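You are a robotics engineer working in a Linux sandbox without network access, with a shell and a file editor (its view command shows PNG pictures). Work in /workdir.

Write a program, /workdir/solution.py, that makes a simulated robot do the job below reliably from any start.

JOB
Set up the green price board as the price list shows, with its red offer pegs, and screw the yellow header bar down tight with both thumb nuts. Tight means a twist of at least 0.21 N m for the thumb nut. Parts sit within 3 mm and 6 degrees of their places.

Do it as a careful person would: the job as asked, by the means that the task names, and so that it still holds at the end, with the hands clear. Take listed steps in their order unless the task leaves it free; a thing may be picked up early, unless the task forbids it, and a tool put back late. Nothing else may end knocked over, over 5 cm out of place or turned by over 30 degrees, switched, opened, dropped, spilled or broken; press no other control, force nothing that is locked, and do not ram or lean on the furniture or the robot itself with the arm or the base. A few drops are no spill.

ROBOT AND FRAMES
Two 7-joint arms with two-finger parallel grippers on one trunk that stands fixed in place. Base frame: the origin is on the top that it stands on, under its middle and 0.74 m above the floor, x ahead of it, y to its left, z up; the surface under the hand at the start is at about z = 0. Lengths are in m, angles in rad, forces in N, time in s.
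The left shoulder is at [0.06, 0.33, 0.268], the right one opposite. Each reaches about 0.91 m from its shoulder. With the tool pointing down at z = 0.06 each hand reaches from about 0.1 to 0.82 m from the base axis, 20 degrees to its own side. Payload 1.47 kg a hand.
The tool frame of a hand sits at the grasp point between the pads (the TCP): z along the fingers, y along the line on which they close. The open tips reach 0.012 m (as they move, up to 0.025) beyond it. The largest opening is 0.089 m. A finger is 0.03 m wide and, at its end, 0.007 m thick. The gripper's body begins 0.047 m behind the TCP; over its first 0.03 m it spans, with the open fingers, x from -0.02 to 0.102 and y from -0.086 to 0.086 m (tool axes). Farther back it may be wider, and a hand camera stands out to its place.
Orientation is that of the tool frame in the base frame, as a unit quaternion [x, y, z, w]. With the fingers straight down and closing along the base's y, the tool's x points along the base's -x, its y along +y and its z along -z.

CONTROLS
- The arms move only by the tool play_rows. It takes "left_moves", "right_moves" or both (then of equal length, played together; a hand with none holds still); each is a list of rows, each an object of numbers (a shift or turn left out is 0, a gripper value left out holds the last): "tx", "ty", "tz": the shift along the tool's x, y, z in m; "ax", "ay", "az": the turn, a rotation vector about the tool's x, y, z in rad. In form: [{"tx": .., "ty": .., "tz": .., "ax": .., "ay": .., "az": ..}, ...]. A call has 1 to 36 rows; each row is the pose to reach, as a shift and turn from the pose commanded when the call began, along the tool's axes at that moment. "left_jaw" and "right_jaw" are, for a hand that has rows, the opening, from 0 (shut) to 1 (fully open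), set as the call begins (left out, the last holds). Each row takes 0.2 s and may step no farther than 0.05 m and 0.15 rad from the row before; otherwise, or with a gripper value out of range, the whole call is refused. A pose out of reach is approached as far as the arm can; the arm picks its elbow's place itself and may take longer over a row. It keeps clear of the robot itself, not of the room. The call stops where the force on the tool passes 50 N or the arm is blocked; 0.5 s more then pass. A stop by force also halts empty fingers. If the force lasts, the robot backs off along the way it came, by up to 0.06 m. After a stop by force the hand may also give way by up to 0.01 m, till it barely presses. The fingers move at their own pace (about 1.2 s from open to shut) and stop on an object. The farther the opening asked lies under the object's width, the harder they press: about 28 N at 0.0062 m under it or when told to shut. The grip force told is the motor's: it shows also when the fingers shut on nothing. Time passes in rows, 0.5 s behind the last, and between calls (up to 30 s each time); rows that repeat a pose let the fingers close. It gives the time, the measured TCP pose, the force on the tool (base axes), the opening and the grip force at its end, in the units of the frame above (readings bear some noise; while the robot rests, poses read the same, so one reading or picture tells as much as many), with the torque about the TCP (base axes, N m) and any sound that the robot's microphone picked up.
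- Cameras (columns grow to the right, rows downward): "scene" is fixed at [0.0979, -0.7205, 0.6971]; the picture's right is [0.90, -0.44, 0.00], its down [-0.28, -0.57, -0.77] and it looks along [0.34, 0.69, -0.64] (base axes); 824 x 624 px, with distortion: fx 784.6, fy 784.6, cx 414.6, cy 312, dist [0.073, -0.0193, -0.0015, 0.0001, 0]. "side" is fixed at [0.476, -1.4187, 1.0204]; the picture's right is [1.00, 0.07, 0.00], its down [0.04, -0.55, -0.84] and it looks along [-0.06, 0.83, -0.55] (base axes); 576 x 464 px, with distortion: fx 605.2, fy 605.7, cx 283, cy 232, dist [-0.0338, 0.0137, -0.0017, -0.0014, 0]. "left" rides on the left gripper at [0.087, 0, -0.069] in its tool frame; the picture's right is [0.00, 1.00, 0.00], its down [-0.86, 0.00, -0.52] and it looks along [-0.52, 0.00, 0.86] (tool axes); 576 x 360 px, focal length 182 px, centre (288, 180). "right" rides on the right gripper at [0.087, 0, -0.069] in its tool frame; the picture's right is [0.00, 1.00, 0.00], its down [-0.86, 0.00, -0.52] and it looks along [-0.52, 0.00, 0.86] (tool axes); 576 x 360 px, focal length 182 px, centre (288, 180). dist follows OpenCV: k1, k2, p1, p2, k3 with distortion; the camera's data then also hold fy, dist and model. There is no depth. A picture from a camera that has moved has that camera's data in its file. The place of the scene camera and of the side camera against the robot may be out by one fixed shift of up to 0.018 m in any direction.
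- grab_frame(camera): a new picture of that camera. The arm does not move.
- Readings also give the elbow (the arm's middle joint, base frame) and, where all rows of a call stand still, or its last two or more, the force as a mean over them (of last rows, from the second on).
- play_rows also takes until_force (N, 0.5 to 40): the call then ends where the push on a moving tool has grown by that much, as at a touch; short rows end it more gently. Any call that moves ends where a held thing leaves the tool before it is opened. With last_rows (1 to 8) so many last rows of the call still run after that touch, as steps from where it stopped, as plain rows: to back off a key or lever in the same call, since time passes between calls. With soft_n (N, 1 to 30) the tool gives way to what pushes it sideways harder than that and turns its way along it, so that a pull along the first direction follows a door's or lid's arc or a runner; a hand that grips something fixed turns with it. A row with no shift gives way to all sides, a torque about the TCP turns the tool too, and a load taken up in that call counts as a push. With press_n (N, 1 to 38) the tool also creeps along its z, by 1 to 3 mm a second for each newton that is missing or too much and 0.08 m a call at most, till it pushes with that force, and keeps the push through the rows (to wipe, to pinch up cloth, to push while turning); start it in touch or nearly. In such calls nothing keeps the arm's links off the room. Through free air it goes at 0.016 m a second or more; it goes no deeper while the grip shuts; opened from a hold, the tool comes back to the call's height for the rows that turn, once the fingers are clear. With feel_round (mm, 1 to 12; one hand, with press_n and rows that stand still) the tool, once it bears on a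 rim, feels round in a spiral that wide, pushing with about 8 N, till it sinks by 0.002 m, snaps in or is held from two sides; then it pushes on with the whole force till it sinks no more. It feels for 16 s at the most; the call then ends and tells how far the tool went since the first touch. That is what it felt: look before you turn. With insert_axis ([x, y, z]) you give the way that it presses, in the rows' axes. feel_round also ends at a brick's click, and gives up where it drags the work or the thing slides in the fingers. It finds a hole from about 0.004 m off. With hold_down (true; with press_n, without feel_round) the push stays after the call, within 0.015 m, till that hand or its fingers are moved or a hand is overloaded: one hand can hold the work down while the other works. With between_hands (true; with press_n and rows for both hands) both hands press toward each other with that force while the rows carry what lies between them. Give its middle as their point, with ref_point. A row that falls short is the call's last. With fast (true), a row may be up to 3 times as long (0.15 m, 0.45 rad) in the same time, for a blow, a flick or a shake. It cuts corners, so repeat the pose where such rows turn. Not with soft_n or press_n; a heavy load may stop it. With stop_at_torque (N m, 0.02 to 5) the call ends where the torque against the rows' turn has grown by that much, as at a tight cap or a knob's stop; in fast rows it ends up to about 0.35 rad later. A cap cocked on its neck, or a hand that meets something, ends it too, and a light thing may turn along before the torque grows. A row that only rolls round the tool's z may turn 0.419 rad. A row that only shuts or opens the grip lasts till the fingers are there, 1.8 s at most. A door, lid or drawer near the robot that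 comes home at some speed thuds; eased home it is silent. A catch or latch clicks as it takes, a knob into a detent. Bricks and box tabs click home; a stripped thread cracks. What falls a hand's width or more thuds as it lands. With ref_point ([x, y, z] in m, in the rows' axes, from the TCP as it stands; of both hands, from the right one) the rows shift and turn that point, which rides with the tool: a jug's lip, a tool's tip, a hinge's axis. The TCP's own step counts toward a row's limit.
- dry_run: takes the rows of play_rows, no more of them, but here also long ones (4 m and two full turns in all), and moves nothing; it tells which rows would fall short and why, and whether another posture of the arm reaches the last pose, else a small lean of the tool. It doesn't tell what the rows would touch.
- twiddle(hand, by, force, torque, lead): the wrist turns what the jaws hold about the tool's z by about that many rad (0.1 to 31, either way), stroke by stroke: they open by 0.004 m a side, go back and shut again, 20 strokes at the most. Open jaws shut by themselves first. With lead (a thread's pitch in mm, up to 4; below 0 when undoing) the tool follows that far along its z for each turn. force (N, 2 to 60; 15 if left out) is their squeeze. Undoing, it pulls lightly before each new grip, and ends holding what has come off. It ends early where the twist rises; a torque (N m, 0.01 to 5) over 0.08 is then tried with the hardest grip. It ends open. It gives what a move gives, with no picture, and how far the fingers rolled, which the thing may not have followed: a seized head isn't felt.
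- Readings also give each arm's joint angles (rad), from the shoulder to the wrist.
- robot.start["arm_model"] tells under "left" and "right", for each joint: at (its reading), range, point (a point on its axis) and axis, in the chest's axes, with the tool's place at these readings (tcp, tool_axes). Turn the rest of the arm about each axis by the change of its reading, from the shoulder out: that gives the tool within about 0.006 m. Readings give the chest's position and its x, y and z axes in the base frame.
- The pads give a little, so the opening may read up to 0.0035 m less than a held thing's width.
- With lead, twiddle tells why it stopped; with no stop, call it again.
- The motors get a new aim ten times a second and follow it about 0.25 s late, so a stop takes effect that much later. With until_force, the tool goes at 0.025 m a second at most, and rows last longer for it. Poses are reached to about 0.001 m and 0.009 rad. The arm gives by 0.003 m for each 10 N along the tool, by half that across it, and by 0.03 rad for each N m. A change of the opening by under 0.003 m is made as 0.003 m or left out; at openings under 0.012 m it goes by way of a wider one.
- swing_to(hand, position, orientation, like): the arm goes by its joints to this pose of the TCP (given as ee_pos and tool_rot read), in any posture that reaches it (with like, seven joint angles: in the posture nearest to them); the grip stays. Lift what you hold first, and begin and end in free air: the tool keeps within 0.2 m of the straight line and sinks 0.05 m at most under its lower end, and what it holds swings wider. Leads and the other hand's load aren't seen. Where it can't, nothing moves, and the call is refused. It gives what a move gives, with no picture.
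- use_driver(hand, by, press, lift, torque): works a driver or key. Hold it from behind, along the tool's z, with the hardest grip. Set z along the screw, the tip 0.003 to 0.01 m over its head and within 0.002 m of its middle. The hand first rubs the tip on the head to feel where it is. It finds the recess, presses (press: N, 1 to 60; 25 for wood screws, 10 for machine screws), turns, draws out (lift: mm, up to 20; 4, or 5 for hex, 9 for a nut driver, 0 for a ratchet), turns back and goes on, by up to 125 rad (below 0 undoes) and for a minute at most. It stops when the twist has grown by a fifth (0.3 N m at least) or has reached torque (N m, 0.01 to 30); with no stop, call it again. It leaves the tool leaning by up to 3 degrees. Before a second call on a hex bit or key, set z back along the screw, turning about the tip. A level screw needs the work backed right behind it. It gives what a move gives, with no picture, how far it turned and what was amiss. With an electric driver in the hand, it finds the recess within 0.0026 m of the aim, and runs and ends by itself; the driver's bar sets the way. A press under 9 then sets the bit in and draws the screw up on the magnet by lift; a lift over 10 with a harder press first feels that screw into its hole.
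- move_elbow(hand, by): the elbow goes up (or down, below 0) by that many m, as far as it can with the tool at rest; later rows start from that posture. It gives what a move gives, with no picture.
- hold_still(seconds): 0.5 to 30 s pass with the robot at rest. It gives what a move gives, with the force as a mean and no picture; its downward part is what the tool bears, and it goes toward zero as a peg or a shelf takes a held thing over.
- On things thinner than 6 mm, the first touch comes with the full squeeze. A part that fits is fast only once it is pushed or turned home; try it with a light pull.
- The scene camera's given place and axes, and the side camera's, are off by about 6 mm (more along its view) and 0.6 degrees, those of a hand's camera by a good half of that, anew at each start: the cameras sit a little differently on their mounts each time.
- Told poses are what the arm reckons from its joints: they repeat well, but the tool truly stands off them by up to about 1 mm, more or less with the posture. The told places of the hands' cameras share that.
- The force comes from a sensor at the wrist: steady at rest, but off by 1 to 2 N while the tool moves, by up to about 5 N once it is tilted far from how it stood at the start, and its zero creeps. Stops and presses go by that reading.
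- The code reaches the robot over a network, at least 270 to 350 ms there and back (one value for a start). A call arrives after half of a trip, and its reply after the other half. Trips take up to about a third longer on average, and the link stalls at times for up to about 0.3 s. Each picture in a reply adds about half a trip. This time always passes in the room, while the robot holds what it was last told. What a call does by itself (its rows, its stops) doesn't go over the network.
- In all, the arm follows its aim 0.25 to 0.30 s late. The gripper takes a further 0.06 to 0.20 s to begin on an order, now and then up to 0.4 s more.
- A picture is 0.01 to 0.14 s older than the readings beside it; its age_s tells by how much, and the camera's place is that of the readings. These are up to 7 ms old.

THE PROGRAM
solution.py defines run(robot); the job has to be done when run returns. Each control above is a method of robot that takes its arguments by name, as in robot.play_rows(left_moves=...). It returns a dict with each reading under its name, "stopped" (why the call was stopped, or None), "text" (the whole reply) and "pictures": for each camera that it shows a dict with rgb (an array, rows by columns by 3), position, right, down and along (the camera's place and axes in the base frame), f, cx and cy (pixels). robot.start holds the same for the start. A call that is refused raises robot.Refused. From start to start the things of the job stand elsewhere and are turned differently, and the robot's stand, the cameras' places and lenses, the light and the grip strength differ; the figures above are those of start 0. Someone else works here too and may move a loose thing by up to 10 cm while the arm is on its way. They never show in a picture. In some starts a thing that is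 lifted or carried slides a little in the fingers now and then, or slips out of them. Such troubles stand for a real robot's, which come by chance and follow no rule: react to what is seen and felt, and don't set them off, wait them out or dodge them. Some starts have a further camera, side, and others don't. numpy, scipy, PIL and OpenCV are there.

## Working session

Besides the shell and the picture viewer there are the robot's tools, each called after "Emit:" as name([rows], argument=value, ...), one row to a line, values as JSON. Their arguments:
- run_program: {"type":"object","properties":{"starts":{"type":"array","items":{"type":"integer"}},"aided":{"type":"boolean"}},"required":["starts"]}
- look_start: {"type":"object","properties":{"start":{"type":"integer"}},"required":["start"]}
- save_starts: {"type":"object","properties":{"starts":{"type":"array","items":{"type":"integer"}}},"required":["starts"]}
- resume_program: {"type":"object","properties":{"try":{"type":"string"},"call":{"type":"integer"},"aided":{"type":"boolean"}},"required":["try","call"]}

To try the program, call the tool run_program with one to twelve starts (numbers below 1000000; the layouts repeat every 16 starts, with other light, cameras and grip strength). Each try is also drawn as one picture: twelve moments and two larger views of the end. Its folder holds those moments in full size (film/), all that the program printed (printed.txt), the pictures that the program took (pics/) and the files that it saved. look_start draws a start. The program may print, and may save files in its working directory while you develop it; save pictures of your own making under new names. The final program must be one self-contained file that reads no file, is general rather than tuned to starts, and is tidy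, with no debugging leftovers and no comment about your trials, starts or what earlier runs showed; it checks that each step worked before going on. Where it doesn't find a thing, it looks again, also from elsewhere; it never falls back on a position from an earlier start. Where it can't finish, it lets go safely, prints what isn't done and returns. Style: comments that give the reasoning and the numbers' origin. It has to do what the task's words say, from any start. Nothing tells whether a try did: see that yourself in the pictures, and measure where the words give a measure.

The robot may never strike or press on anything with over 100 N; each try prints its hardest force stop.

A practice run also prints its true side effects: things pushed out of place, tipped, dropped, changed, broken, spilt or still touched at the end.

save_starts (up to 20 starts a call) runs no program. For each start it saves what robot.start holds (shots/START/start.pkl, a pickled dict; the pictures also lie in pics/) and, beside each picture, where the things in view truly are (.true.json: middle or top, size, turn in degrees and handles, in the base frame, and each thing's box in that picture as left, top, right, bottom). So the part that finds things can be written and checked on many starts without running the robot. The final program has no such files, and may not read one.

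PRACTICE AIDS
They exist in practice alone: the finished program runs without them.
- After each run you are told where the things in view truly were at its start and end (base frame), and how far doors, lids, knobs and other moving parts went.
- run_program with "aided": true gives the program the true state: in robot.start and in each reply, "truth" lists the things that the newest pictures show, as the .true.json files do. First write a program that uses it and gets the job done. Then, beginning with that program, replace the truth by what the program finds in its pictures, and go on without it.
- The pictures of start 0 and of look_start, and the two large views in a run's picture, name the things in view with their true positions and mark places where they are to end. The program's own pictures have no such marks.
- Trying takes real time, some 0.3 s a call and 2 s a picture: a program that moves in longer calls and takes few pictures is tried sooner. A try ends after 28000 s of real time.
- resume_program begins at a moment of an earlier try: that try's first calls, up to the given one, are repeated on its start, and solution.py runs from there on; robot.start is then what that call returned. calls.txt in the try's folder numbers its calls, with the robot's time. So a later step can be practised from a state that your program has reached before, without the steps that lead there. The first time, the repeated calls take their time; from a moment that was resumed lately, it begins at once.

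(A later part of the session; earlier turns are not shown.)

View /workdir/view/a.png

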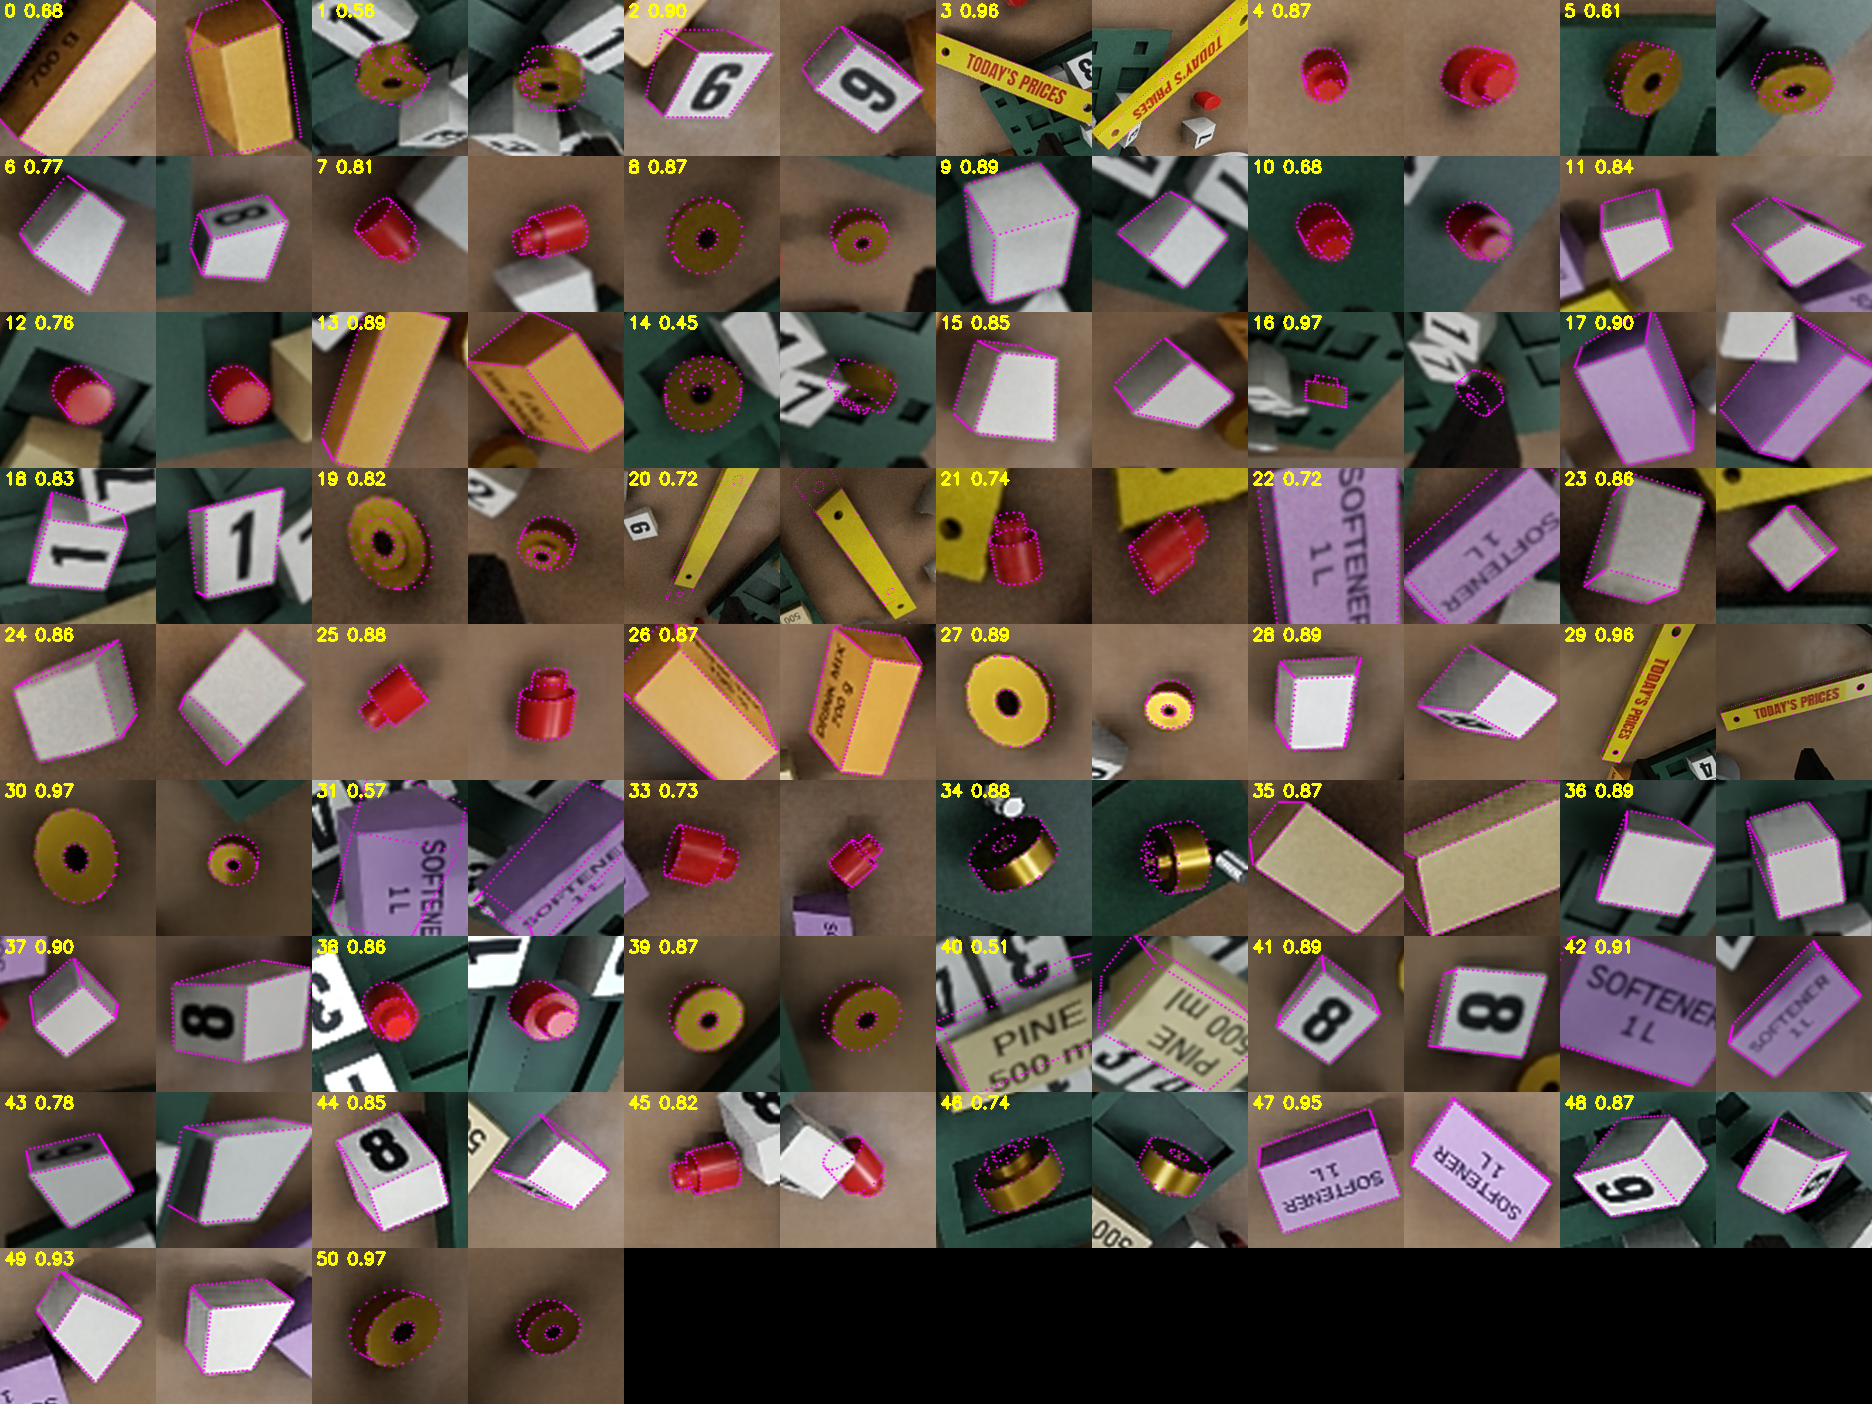

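```bash
cd /workdir; ls; wc -l src/*; cat src/10_geometry.py src/20_things.py
```

```text
dev
exp
pics
runs
shots
solution.py
src
start0
view
  103 src/10_geometry.py
  191 src/20_things.py
  209 src/30_view.py
   91 src/35_prints.py
  148 src/40_find.py
  150 src/45_fallen.py
  197 src/50_arm.py
  177 src/60_room.py
  266 src/70_hands.py
  248 src/80_job.py
 1780 total
import itertools
from collections import namedtuple

import cv2
import numpy as np
from scipy import ndimage
from scipy.linalg import block_diag
from scipy.spatial.transform import Rotation

MM = 0.001
inv = np.linalg.inv


class Trouble(Exception):
    """A step did not work out."""


class BoardLost(Trouble):
    """The board is not where it was last seen."""


class Slipped(Trouble):
    """A part has left the fingers."""


class Blocked(Trouble):
    """Something stands in the way on the board."""


# --------------------------------------------------------------------------------------
# Poses are 4 x 4 matrices. A thing's own frame has its origin in the middle of its foot,
# x along the way its print reads, y toward the top of the print, and z up.
# --------------------------------------------------------------------------------------

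def frame(position=(0, 0, 0), turn=(0, 0, 0)):
    pose = np.eye(4)
    pose[:3, :3] = Rotation.from_rotvec(turn).as_matrix()
    pose[:3, 3] = position
    return pose


def from_axes(position, axes):
    return frame(position, Rotation.from_matrix(np.transpose(axes)).as_rotvec())


def flat(x, y, z=0.0, yaw=0.0):
    return frame((x, y, z), (0, 0, yaw))


def tool_pose(x, y, z, yaw, tilt=0.0):
    """Fingers down, the camera looking along yaw; tilt below 0 lifts its gaze."""
    return flat(x, y, z, yaw) @ np.diag([-1.0, 1, -1, 1]) @ frame(turn=(0, tilt, 0))


def lifted(pose, height):
    return frame((0, 0, height)) @ pose


def place(pose, points):
    return np.asarray(points) @ pose[:3, :3].T + pose[:3, 3]


def turn_of(pose):
    return Rotation.from_matrix(pose[..., :3, :3]).as_rotvec()


def yaw_of(pose):
    return np.arctan2(-pose[0, 1], pose[1, 1])


def wrap(angle):
    return (angle + np.pi) % (2 * np.pi) - np.pi


def length(vectors):
    return np.linalg.norm(vectors, axis=-1)


def unit(vectors):
    return vectors / np.maximum(length(vectors), 1e-12)[..., None]


def gap(a, b):
    """Distance and angle between two poses."""
    step = inv(a) @ b
    return length(step[:3, 3]), length(turn_of(step))


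def line(a, b, step=0.02):
    """Poses on the straight way from a to b, without a."""
    move = inv(a) @ b
    distance, angle = gap(a, b)
    count = int(max(distance / step, angle / 0.14)) + 1
    return np.array([a @ frame(move[:3, 3] * t, turn_of(move) * t)
                     for t in np.arange(1, count + 1) / count])


def grid(*axes):
    return np.stack(np.meshgrid(*axes, indexing="ij"), -1)


def box_corners(xs, ys, zs):
    return grid(xs, ys, zs).reshape(-1, 3)


# --------------------------------------------------------------------------------------
# The things of the job. Sizes come from fitting these shapes to close pictures of them.
# --------------------------------------------------------------------------------------

UP = np.array([0.0, 0.0, 1.0])


def oblong(x, y, z, width, depth):
    return np.array([(x + a * width / 2, y + b * depth / 2, z)
                     for a, b in ((-1, -1), (1, -1), (1, 1), (-1, 1))])


def circle(x, y, z, radius, count=24):
    angles = np.arange(count) * 2 * np.pi / count
    return np.stack([x + radius * np.cos(angles), y + radius * np.sin(angles), np.full(count, z)], 1)


def rim(corners, normal=UP):
    """Edges (start, end, normal on either side, smooth) of a figure on a level face."""
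    return [(a, b, normal, normal, False) for a, b in zip(corners, np.roll(corners, -1, 0))]


def prism(foot, top, smooth=False):
    """Edges of a prism; the upright ones of a smooth prism show only where it turns away."""
    lid = unit(np.cross(top[1] - top[0], top[2] - top[1]))
    sides = unit(np.cross(np.roll(foot, -1, 0) - foot, UP))
    edges = []
    for i in range(len(foot)):
        edges += [(top[i - 1], top[i], lid, sides[i - 1], False),
                  (foot[i - 1], foot[i], -UP, sides[i - 1], False),
                  (foot[i], top[i], sides[i - 1], sides[i], smooth)]
    return edges


class Shape:
    """A size in mm, and points spread along the edges that a picture can show."""

    def __init__(self, size, edges, spacing=2.0):
        self.size, self.edges = np.array(size) * MM, edges
        rows = []
        for a, b, one, other, smooth in edges:
            count = max(1, int(length(b - a) / spacing))
            rows += [np.r_[(a + t * (b - a)) * MM, unit(b - a), one, other, smooth]
                     for t in (np.arange(count) + 1) / (count + 1)]
        self.points, self.along, self.one, self.other, smooth = np.split(np.array(rows), [3, 6, 9, 12], 1)
        self.smooth = smooth[:, 0] > 0
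        self.middle = UP * self.size[2] / 2

    def showing(self, eye, silhouette=False):
        one, other = (((eye - self.points) * normal).sum(1) > 0 for normal in (self.one, self.other))
        return np.where(self.smooth | silhouette, one != other, one | other)


class Knob(Shape):
    """A round head on a thinner stem, which the head hides from above."""

    def __init__(self, width, height, stem_width, stem_height, marks=()):
        self.radius, self.neck = width / 2 * MM, stem_height * MM
        head = prism(circle(0, 0, stem_height, width / 2), circle(0, 0, height, width / 2), True)
        stem = prism(*(circle(0, 0, z, stem_width / 2, 12) for z in (0, stem_height)), True)
        super().__init__((width, width, height), head + stem[1::3] + stem[2::3] + list(marks))

    def showing(self, eye, silhouette=False):
        rays, below = eye - self.points, self.neck - self.points[:, 2]
        crossing = self.points + rays * (below / np.maximum(rays[:, 2], 1e-6))[:, None]
        return super().showing(eye, silhouette) & ((below < 1e-6) | (length(crossing[:, :2]) > self.radius))


def wedge(width):
    foot = oblong(0, 0, 0, width, 30)
    return Shape((width, 30, 32), prism(foot, foot + np.outer([20, 20, 32, 32], UP)))


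ROWS, NAME_X, DIGIT_X, PEG_X = (22, -30, -82), -62, (-12, 19, 50), 83
STUDS = ((-80, 87), (80, 87))
BOARD_TOP, POCKET_FLOOR, STUD_TOP = 18 * MM, 11 * MM, 45 * MM
POCKETS = [oblong(x, y, 18, width, depth) for y in ROWS for x, width, depth in
           [(NAME_X, 57.3, 31.2), (PEG_X, 13, 13)] + [(x, 27.3, 31.2) for x in DIGIT_X]]
BOARD = Shape((200, 218, 18), prism(oblong(0, 0, 0, 200, 218), oblong(0, 0, 18, 200, 218))
              + sum(map(rim, POCKETS), []), spacing=4)
STUD = Shape((8, 8, 27), prism(circle(0, 0, 10, 4), circle(0, 0, 26, 4), True))
NUMBER, NAME = wedge(26), wedge(56)
PEG = Knob(18.7, 24, 11.2, 8)
NUT = Knob(27.4, 16, 15.4, 4.6, rim(circle(0, 0, 16, 4.2, 12)) + rim(circle(0, 0, 0, 4.2, 12), -UP))
BAR = Shape((196, 30, 12), prism(oblong(0, 0, 0, 196, 30), oblong(0, 0, 12, 196, 30))
            + sum((rim(circle(x, 0, 12, 4.6, 16)) + rim(circle(x, 0, 0, 4.6, 16), -UP) for x, _ in STUDS), []), spacing=3)

# The upper faces alone: all that shows of a part among others on the board.
LIDS = {shape: Shape(shape.size / MM, [edge for edge in shape.edges if edge[2][2] > 0.9])
        for shape in (NUMBER, NAME, PEG, NUT, BAR)}

NUT_SEAT, PITCH = BOARD_TOP + BAR.size[2], 1.25 * MM  # the usual pitch of an 8 mm thread
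SLOPE = frame((0, 0, 26 * MM), (np.arctan2(12, 30), 0, 0))  # a block's printed face


def rests(shape):
    """The ways in which a part can lie on the table, upright first."""
    quarter = np.pi / 2
    if isinstance(shape, Knob):
        turns = [(0, 0, 0), (0, 2 * quarter, 0), (0, quarter, 0)]
    elif shape is BAR:
        turns = [(0, 0, 0), (2 * quarter, 0, 0), (quarter, 0, 0)]
    else:
        turns = [(0, 0, 0), (2 * quarter - turn_of(SLOPE)[0], 0, 0), *circle(0, 0, 0, quarter, 4)]
    for turn in turns:
        points = place(frame(turn=turn), shape.points)
        yield frame(-np.r_[(points.min(0) + points.max(0))[:2] / 2, points[:, 2].min()], turn)


# The price list leans back by 30 degrees. On its sheet, x runs to the right from the middle
# and y up from the foot; the picture of the board has three rows of tiles and a header.
LEAN = frame(turn=(np.radians(60), 0, 0))
LIST_ROWS, LIST_NAME_X, LIST_DIGIT_X, LIST_PEG_X = (161, 101.8, 42.6), -142, (-85.2, -50, -14.8), 22.5
LIST_PANEL, LIST_HEADER = oblong(-71.5, 135.5, 0, 227, 247), oblong(-71.5, 232.5, 0, 220, 35)
LIST_TILES = [oblong(x, y, 0, width, 41.5) for y in LIST_ROWS for x, width in
              [(LIST_NAME_X, 64)] + [(x, 31.3) for x in LIST_DIGIT_X]]
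SHEET = Shape((420, 302, 4), sum(map(rim, LIST_TILES + [LIST_PANEL]), []), spacing=6)

# A box that takes up room: the pose of its middle, and half its size.
Box = namedtuple("Box", "pose half")


class Thing:
    """A part; score tells how well it matched a picture, and seen_from how far off that was taken."""

    def __init__(self, label, shape, pose, score=0.0, seen_from=0.0):
        self.label, self.shape, self.pose, self.score, self.seen_from = label, shape, pose, score, seen_from

    def box(self):
        return Box(self.pose @ frame(self.shape.middle), self.shape.size / 2)

    def middle(self):
        return self.box().pose[:3, 3]

    def stands(self):
        """Upright on the table, as all parts are at the start."""
        return self.pose[2, 2] > 0.99 and abs(self.pose[2, 3]) < 3 * MM

    def overlaps(self, other):
        return min(distance_to(self.box(), other.middle()), distance_to(other.box(), self.middle())) < 6 * MM


def sheet_box(sheet):
    return Box(sheet @ frame((0, SHEET.size[1] / 2, -SHEET.size[2] / 2)), SHEET.size / 2)


def distance_to(box, points):
    """Distance of points from a box; below 0 inside it."""
    beyond = np.abs(place(inv(box.pose), points)) - box.half
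    return length(np.maximum(beyond, 0)) + np.minimum(beyond.max(-1), 0)


def hull_of(box, margin=0.0):
    return place(box.pose, box_corners(*np.outer(box.half + margin, (-1, 1))))


# --------------------------------------------------------------------------------------
# The hand, in the tool's frame, as measured in pictures taken by the other hand
# --------------------------------------------------------------------------------------

FULL_OPENING = 0.089


def tip_reach(opening):
    """The fingers swing on 55 mm links: their tips reach 25 mm beyond the TCP, and 12 mm when open."""
    return np.sqrt(0.055 ** 2 - (opening / 2 - 0.009) ** 2) - 0.0299


def finger_boxes(opening):
    """Tip, shank and knuckle of both fingers, each as its ranges in x, y and z."""
    tip, pad = tip_reach(opening), opening / 2
    parts = [(0.015, 0.0, 0.007, 0.0, 0.009), (0.015, 0.0, 0.013, 0.009, 0.045),
             (0.013, 0.0, 0.030, 0.045, 0.060), (0.008, 0.0, 0.050, 0.058, 0.095)]
    return [((-x, x), (side * (pad + inner), side * (pad + outer)), (tip - low, tip - high))
            for side in (-1, 1) for x, inner, outer, low, high in parts]


def hand_points(opening):
    """Points on the fingers, the body, the camera and the box opposite to it."""
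    points = []
    for index, (xs, ys, zs) in enumerate(finger_boxes(opening)):
        across, up = ((7, 2), (7, 4), (3, 2), (2, 3))[index % 4]
        points.append(box_corners(np.linspace(*xs, across), ys, np.linspace(*zs, up)))
    points += [box_corners((-0.02, 0.02), (-0.04, 0, 0.04), [-0.047]),
               box_corners((-0.034, 0.034), (-0.052, 0, 0.052), (-0.062, -0.11)),
               box_corners((0.074, 0.09), (-0.014, 0.014), [-0.06]),
               box_corners([0.106], (-0.014, 0.014), (-0.075, -0.1)),
               box_corners([-0.06], (-0.017, 0.017), (-0.08, -0.13))]
    return np.vstack(points)
```

```bash
cd /workdir; cat src/30_view.py
```

```text
# --------------------------------------------------------------------------------------
# Pictures, and fitting shapes to their edges
# --------------------------------------------------------------------------------------

class View:
    """A picture from a hand camera."""

    def __init__(self, picture, tool, opening, mount):
        self.rgb = picture["rgb"].astype(np.float32)
        self.grey = self.rgb @ np.float32([0.35, 0.5, 0.15])
        self.focal, self.centre = picture["f"], np.array([picture["cx"], picture["cy"]]) - 0.5
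        # Hues that run from about -1 to 1 whatever the brightness.
        r, g, b = np.moveaxis(cv2.GaussianBlur(self.rgb, (0, 0), 0.8), 2, 0)
        self.green = np.clip(((g - r) / (g + r + 12) - 0.05) / 0.06, -1, 1)
        self.red, self.yellow = (r - np.maximum(g, b)) / (r + 20), (np.minimum(r, g) - b) / (g + 20)
        self.tint = np.log(np.dstack([r + 6, g + 6]) / np.dstack([g + 6, b + 6]))
        self.tool, self.opening, self.blurs = tool, opening, {}
        self.seat(mount)

    def seat(self, mount):
        """Put the camera at its pose on the tool, and mark the pixels that the hand itself covers."""
        self.camera = self.tool @ mount
        self.eye = self.camera[:3, 3]
        self.hand = np.zeros(self.grey.shape, np.uint8)
        body = ((-0.034, 0.034), (-0.055, 0.055), (-0.048, -0.062))
        for ranges in finger_boxes(self.opening) + [body]:
            self.paint(self.hand, place(self.tool, box_corners(*ranges)))
        self.hand = cv2.dilate(self.hand, np.ones((7, 7), np.uint8))

    def project(self, points):
        seen = place(inv(self.camera), points)
        uv = seen[..., :2] / np.maximum(seen[..., 2:], 1e-4) * self.focal + self.centre
        return np.clip(uv, -3e4, 3e4).astype(np.float32)

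    def paint(self, mask, corners, value=1):
        """Fill in the picture of a convex body, cut off where it runs behind the camera."""
        depth = place(inv(self.camera), corners)[:, 2] - 0.015
        points = list(corners[depth > 0])
        for i, j in zip(*np.nonzero((depth[:, None] > 0) & (depth[None] < 0))):
            points.append(corners[i] + (corners[j] - corners[i]) * depth[i] / (depth[i] - depth[j]))
        if points:
            cv2.fillConvexPoly(mask, cv2.convexHull(self.project(points).round().astype(np.int32)), value)

    def open_pixels(self, boxes=()):
        """1 where neither the hand nor one of the boxes is in the way."""
        mask = 1 - self.hand
        for box in boxes:
            self.paint(mask, hull_of(box, 2 * MM), 0)
        return cv2.copyMakeBorder(mask[3:-3, 3:-3], 3, 3, 3, 3, cv2.BORDER_CONSTANT, value=0)

    def sample(self, image, points, how=cv2.INTER_LINEAR):
        return pixels(image, self.project(points), how)

    def smooth(self, cell, point):
        """The grey picture, blurred to suit samples that lie a cell apart near the point."""
        sigma = max(0.25, round(1.6 * cell * self.focal / length(point - self.eye)) / 4)
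        if sigma not in self.blurs:
            self.blurs[sigma] = cv2.GaussianBlur(self.grey, (0, 0), sigma)
        return self.blurs[sigma]


def pixels(image, uv, how=cv2.INTER_LINEAR):
    """Values of an image at any array of places; 0 outside of it."""
    count = uv.size // 2
    sheet = np.zeros((count // 1024 + 1, 1024, 2), np.float32)
    sheet.reshape(-1, 2)[:count] = uv.reshape(-1, 2)
    values = cv2.remap(image, sheet, None, how)
    return values.reshape(-1, *image.shape[2:])[:count].reshape(uv.shape[:-1] + image.shape[2:])


def nearest_edges(view, image, points, along, reach):
    """For points on a shape's edges: the best colour step within reach (px) across each edge."""
    uv = view.project(points)
    tangent = unit(view.project(points + MM * along) - uv)
    normal = tangent[:, ::-1] * (1, -1)
    offsets = np.arange(-reach - 1, reach + 1.01, 0.25)
    spots = uv[:, None] + normal[:, None] * offsets[:, None]
    profile = sum(pixels(image, spots + shift * tangent[:, None], cv2.INTER_CUBIC) for shift in (-1, 0, 1)) / 3
    step = length(profile[:, 4:] - profile[:, :-4])
    before, here, after, offsets = step[:, :-2], step[:, 1:-1], step[:, 2:], offsets[3:-3]
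    merit = np.where((here >= before) & (here > after), here * np.exp(-0.5 * (offsets / reach) ** 2), 0)
    best = np.arange(len(uv)), merit.argmax(1)
    between = (before - after)[best] / np.minimum((before - 2 * here + after)[best], -1e-6)
    shift = offsets[best[1]] + 0.125 * np.clip(between, -1, 1)
    return uv + normal * shift[:, None], normal, np.where(merit[best] > 0, here[best], 0)


Fit = namedtuple("Fit", "pose support count correction")

# How far a fit may be expected to move: shifts (m) and turns (rad) along the base's axes.
ON_TABLE = (0.01, 0.01, 1e-6, 1e-6, 1e-6, 0.1)
ROUND_ON_TABLE = (0.01, 0.01, 1e-6, 1e-6, 1e-6, 1e-6)
ANY_WAY = (0.005,) * 3 + (0.15,) * 3
FIXED = (1e-6,) * 6


def fit(views, masks, shape, pose, freedom, reaches, mount=FIXED, axes=np.eye(3)):
    """Move a shape, and the camera on its mount if that is set free, onto the pictures' edges.

    The search narrows through the reaches (px); while they are wide it goes by the
    silhouette alone, which is hard to mistake. support is the share of edges found in place.
    """
    basis = block_diag(*[pose[:3, :3].T @ axes] * 2, np.eye(6))
    stiffness = basis / np.r_[freedom, mount] ** 2 @ basis.T
    moved, correction = np.zeros(12), np.eye(4)
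    cameras = [view.camera for view in views]
    for reach in reaches:
        found, count = [], 0
        for view, mask, camera in zip(views, masks, cameras):
            view.camera = camera @ correction
            eye = place(inv(pose), view.camera[:3, 3])
            use = shape.showing(eye, reach > 4) & (view.sample(mask, place(pose, shape.points), 0) > 0)
            if use.any():
                points = shape.points[use]
                image = 50 * view.green[..., None] if shape is BOARD and reach > 4 else view.rgb
                uv, normal, strength = nearest_edges(view, image, place(pose, points),
                                                     shape.along[use] @ pose[:3, :3].T, reach)
                # Grain makes steps of about 3 grey levels.
                good = strength > 4
                found.append((view, camera, points[good], uv[good], normal[good]))
                count += use.sum()
            view.camera = camera
        if count < 8:
            return Fit(pose, 0.0, count, correction)
        for _ in range(3):
            misses, rates = [], []
            for view, camera, points, uv, normal in found:
                to_camera = inv(camera @ correction) @ pose
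                seen = place(to_camera, points)
                slope = seen[:, :2] / seen[:, 2:]
                misses.append(((uv - slope * view.focal - view.centre) * normal).sum(1))
                pull = np.c_[normal, -(slope * normal).sum(1)] * view.focal / seen[:, 2:]
                own = pull @ to_camera[:3, :3]
                rates.append(np.hstack([own, np.cross(points, own), -pull, -np.cross(seen, pull)]))
            miss, rate = np.concatenate(misses), np.vstack(rates)
            spread = max(0.4, reach / 3)
            weight = 1 / (spread ** 2 + miss ** 2)
            step = np.linalg.solve((rate.T * weight) @ rate + stiffness, (rate.T * weight) @ miss - stiffness @ moved)
            moved += step
            pose = pose @ frame(step[:3], step[3:6])
            correction = correction @ frame(step[6:9], step[9:])
    return Fit(pose, (np.abs(miss) < 0.7).sum() / count, count, correction)


# --------------------------------------------------------------------------------------
# Finding the price list and the board, the two green things
# --------------------------------------------------------------------------------------

def search_green(views, masks, points, weights, ranges, steps):
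    """The x, y and yaw at which the points with a weight above 0 fall on green and the others don't."""
    maps = [view.green * mask for view, mask in zip(views, masks)]
    steps = np.array(steps)
    for _ in range(4):
        trials = grid(*[np.arange(low, high, step) for (low, high), step in zip(ranges, steps)])
        scores = np.zeros(trials.shape[:3])
        for k, yaw in enumerate(trials[0, 0, :, 2]):
            spots = (trials[:, :, k] * (1, 1, 0))[:, :, None] + place(flat(0, 0, 0, yaw), points)
            scores[:, :, k] = sum(view.sample(green, spots, 0) for view, green in zip(views, maps)) @ weights
        x, y, yaw = best = trials[np.unravel_index(scores.argmax(), scores.shape)]
        ranges, steps = np.c_[best - 2 * steps, best + 2.1 * steps], steps / 2
    return flat(x, y, 0, yaw), scores.max()


def within(corners, points):
    return ((points >= corners.min(0)) & (points <= corners.max(0)))[:, :2].all(1)


def find_sheet(views, board):
    """The price list's sheet, anywhere on the table in front and facing the robot; or None."""
    points = box_corners(np.linspace(-200, 100, 18), np.linspace(20, 280, 14), [0.0])
    green = within(LIST_PANEL, points) & ~np.any([within(tile, points) for tile in LIST_TILES + [LIST_HEADER]], 0)
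    weights = np.where(green, 1 / green.sum(), -1 / (~green).sum())
    masks = [view.open_pixels([Thing("board", BOARD, board).box()]) for view in views]
    foot, score = search_green(views, masks, place(LEAN, points * MM), weights,
                               [(0.3, 0.8), (-0.4, 0.45), (-2.2, -0.9)], (0.014, 0.014, 0.1))
    return foot @ LEAN if score > 1 else None


def fit_sheet(views, rough):
    """The tiles lie 4 mm apart, so a fit that starts that far off takes one edge for the next."""
    masks = [view.open_pixels() for view in views]
    fits = [fit(views, masks, SHEET, rough @ frame((x * MM, 0, 0)), (0.01, 0.01, 0.002, 0.005, 0.005, 0.05),
                (4, 4, 3, 2, 1.2))
            for x in (-5, 0, 5)]
    return max(fits, key=lambda each: each.support).pose


def find_board(views):
    """The board's place, up to a half turn; or None."""
    corners = oblong(0, 0, 18, 200, 218)
    points, weights = [], []
    # Points at several distances inside and outside of the outline guide wide and fine steps alike.
    for a, b in zip(corners, np.roll(corners, -1, 0)):
        for t, inward in zip(np.linspace(0.05, 0.95, 20), itertools.cycle((2, -16, 8, -4, 25, -2, 16, -8, 4, -25))):
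            points.append(a + t * (b - a) + inward * unit(np.cross(UP, b - a)))
            weights.append(np.sign(inward) / 40)
    pose, score = search_green(views, [view.open_pixels() for view in views], np.array(points) * MM,
                               weights, [(0.1, 0.65), (-0.4, 0.45), (0, np.pi)], (0.014, 0.014, 0.13))
    return pose if score > 1 else None


def fit_board(views, rough, blockers, mount=FIXED):
    """Of the ways round that the board may lie, the one whose pockets match."""
    masks = [view.open_pixels(blockers) for view in views]
    fits = [fit(views, masks, BOARD, rough @ flat(0, 0, 0, turn), ON_TABLE, (14, 8, 5, 3, 2, 1.2), mount)
            for turn in (0, np.pi)]
    return max(fits, key=lambda each: each.support)
```

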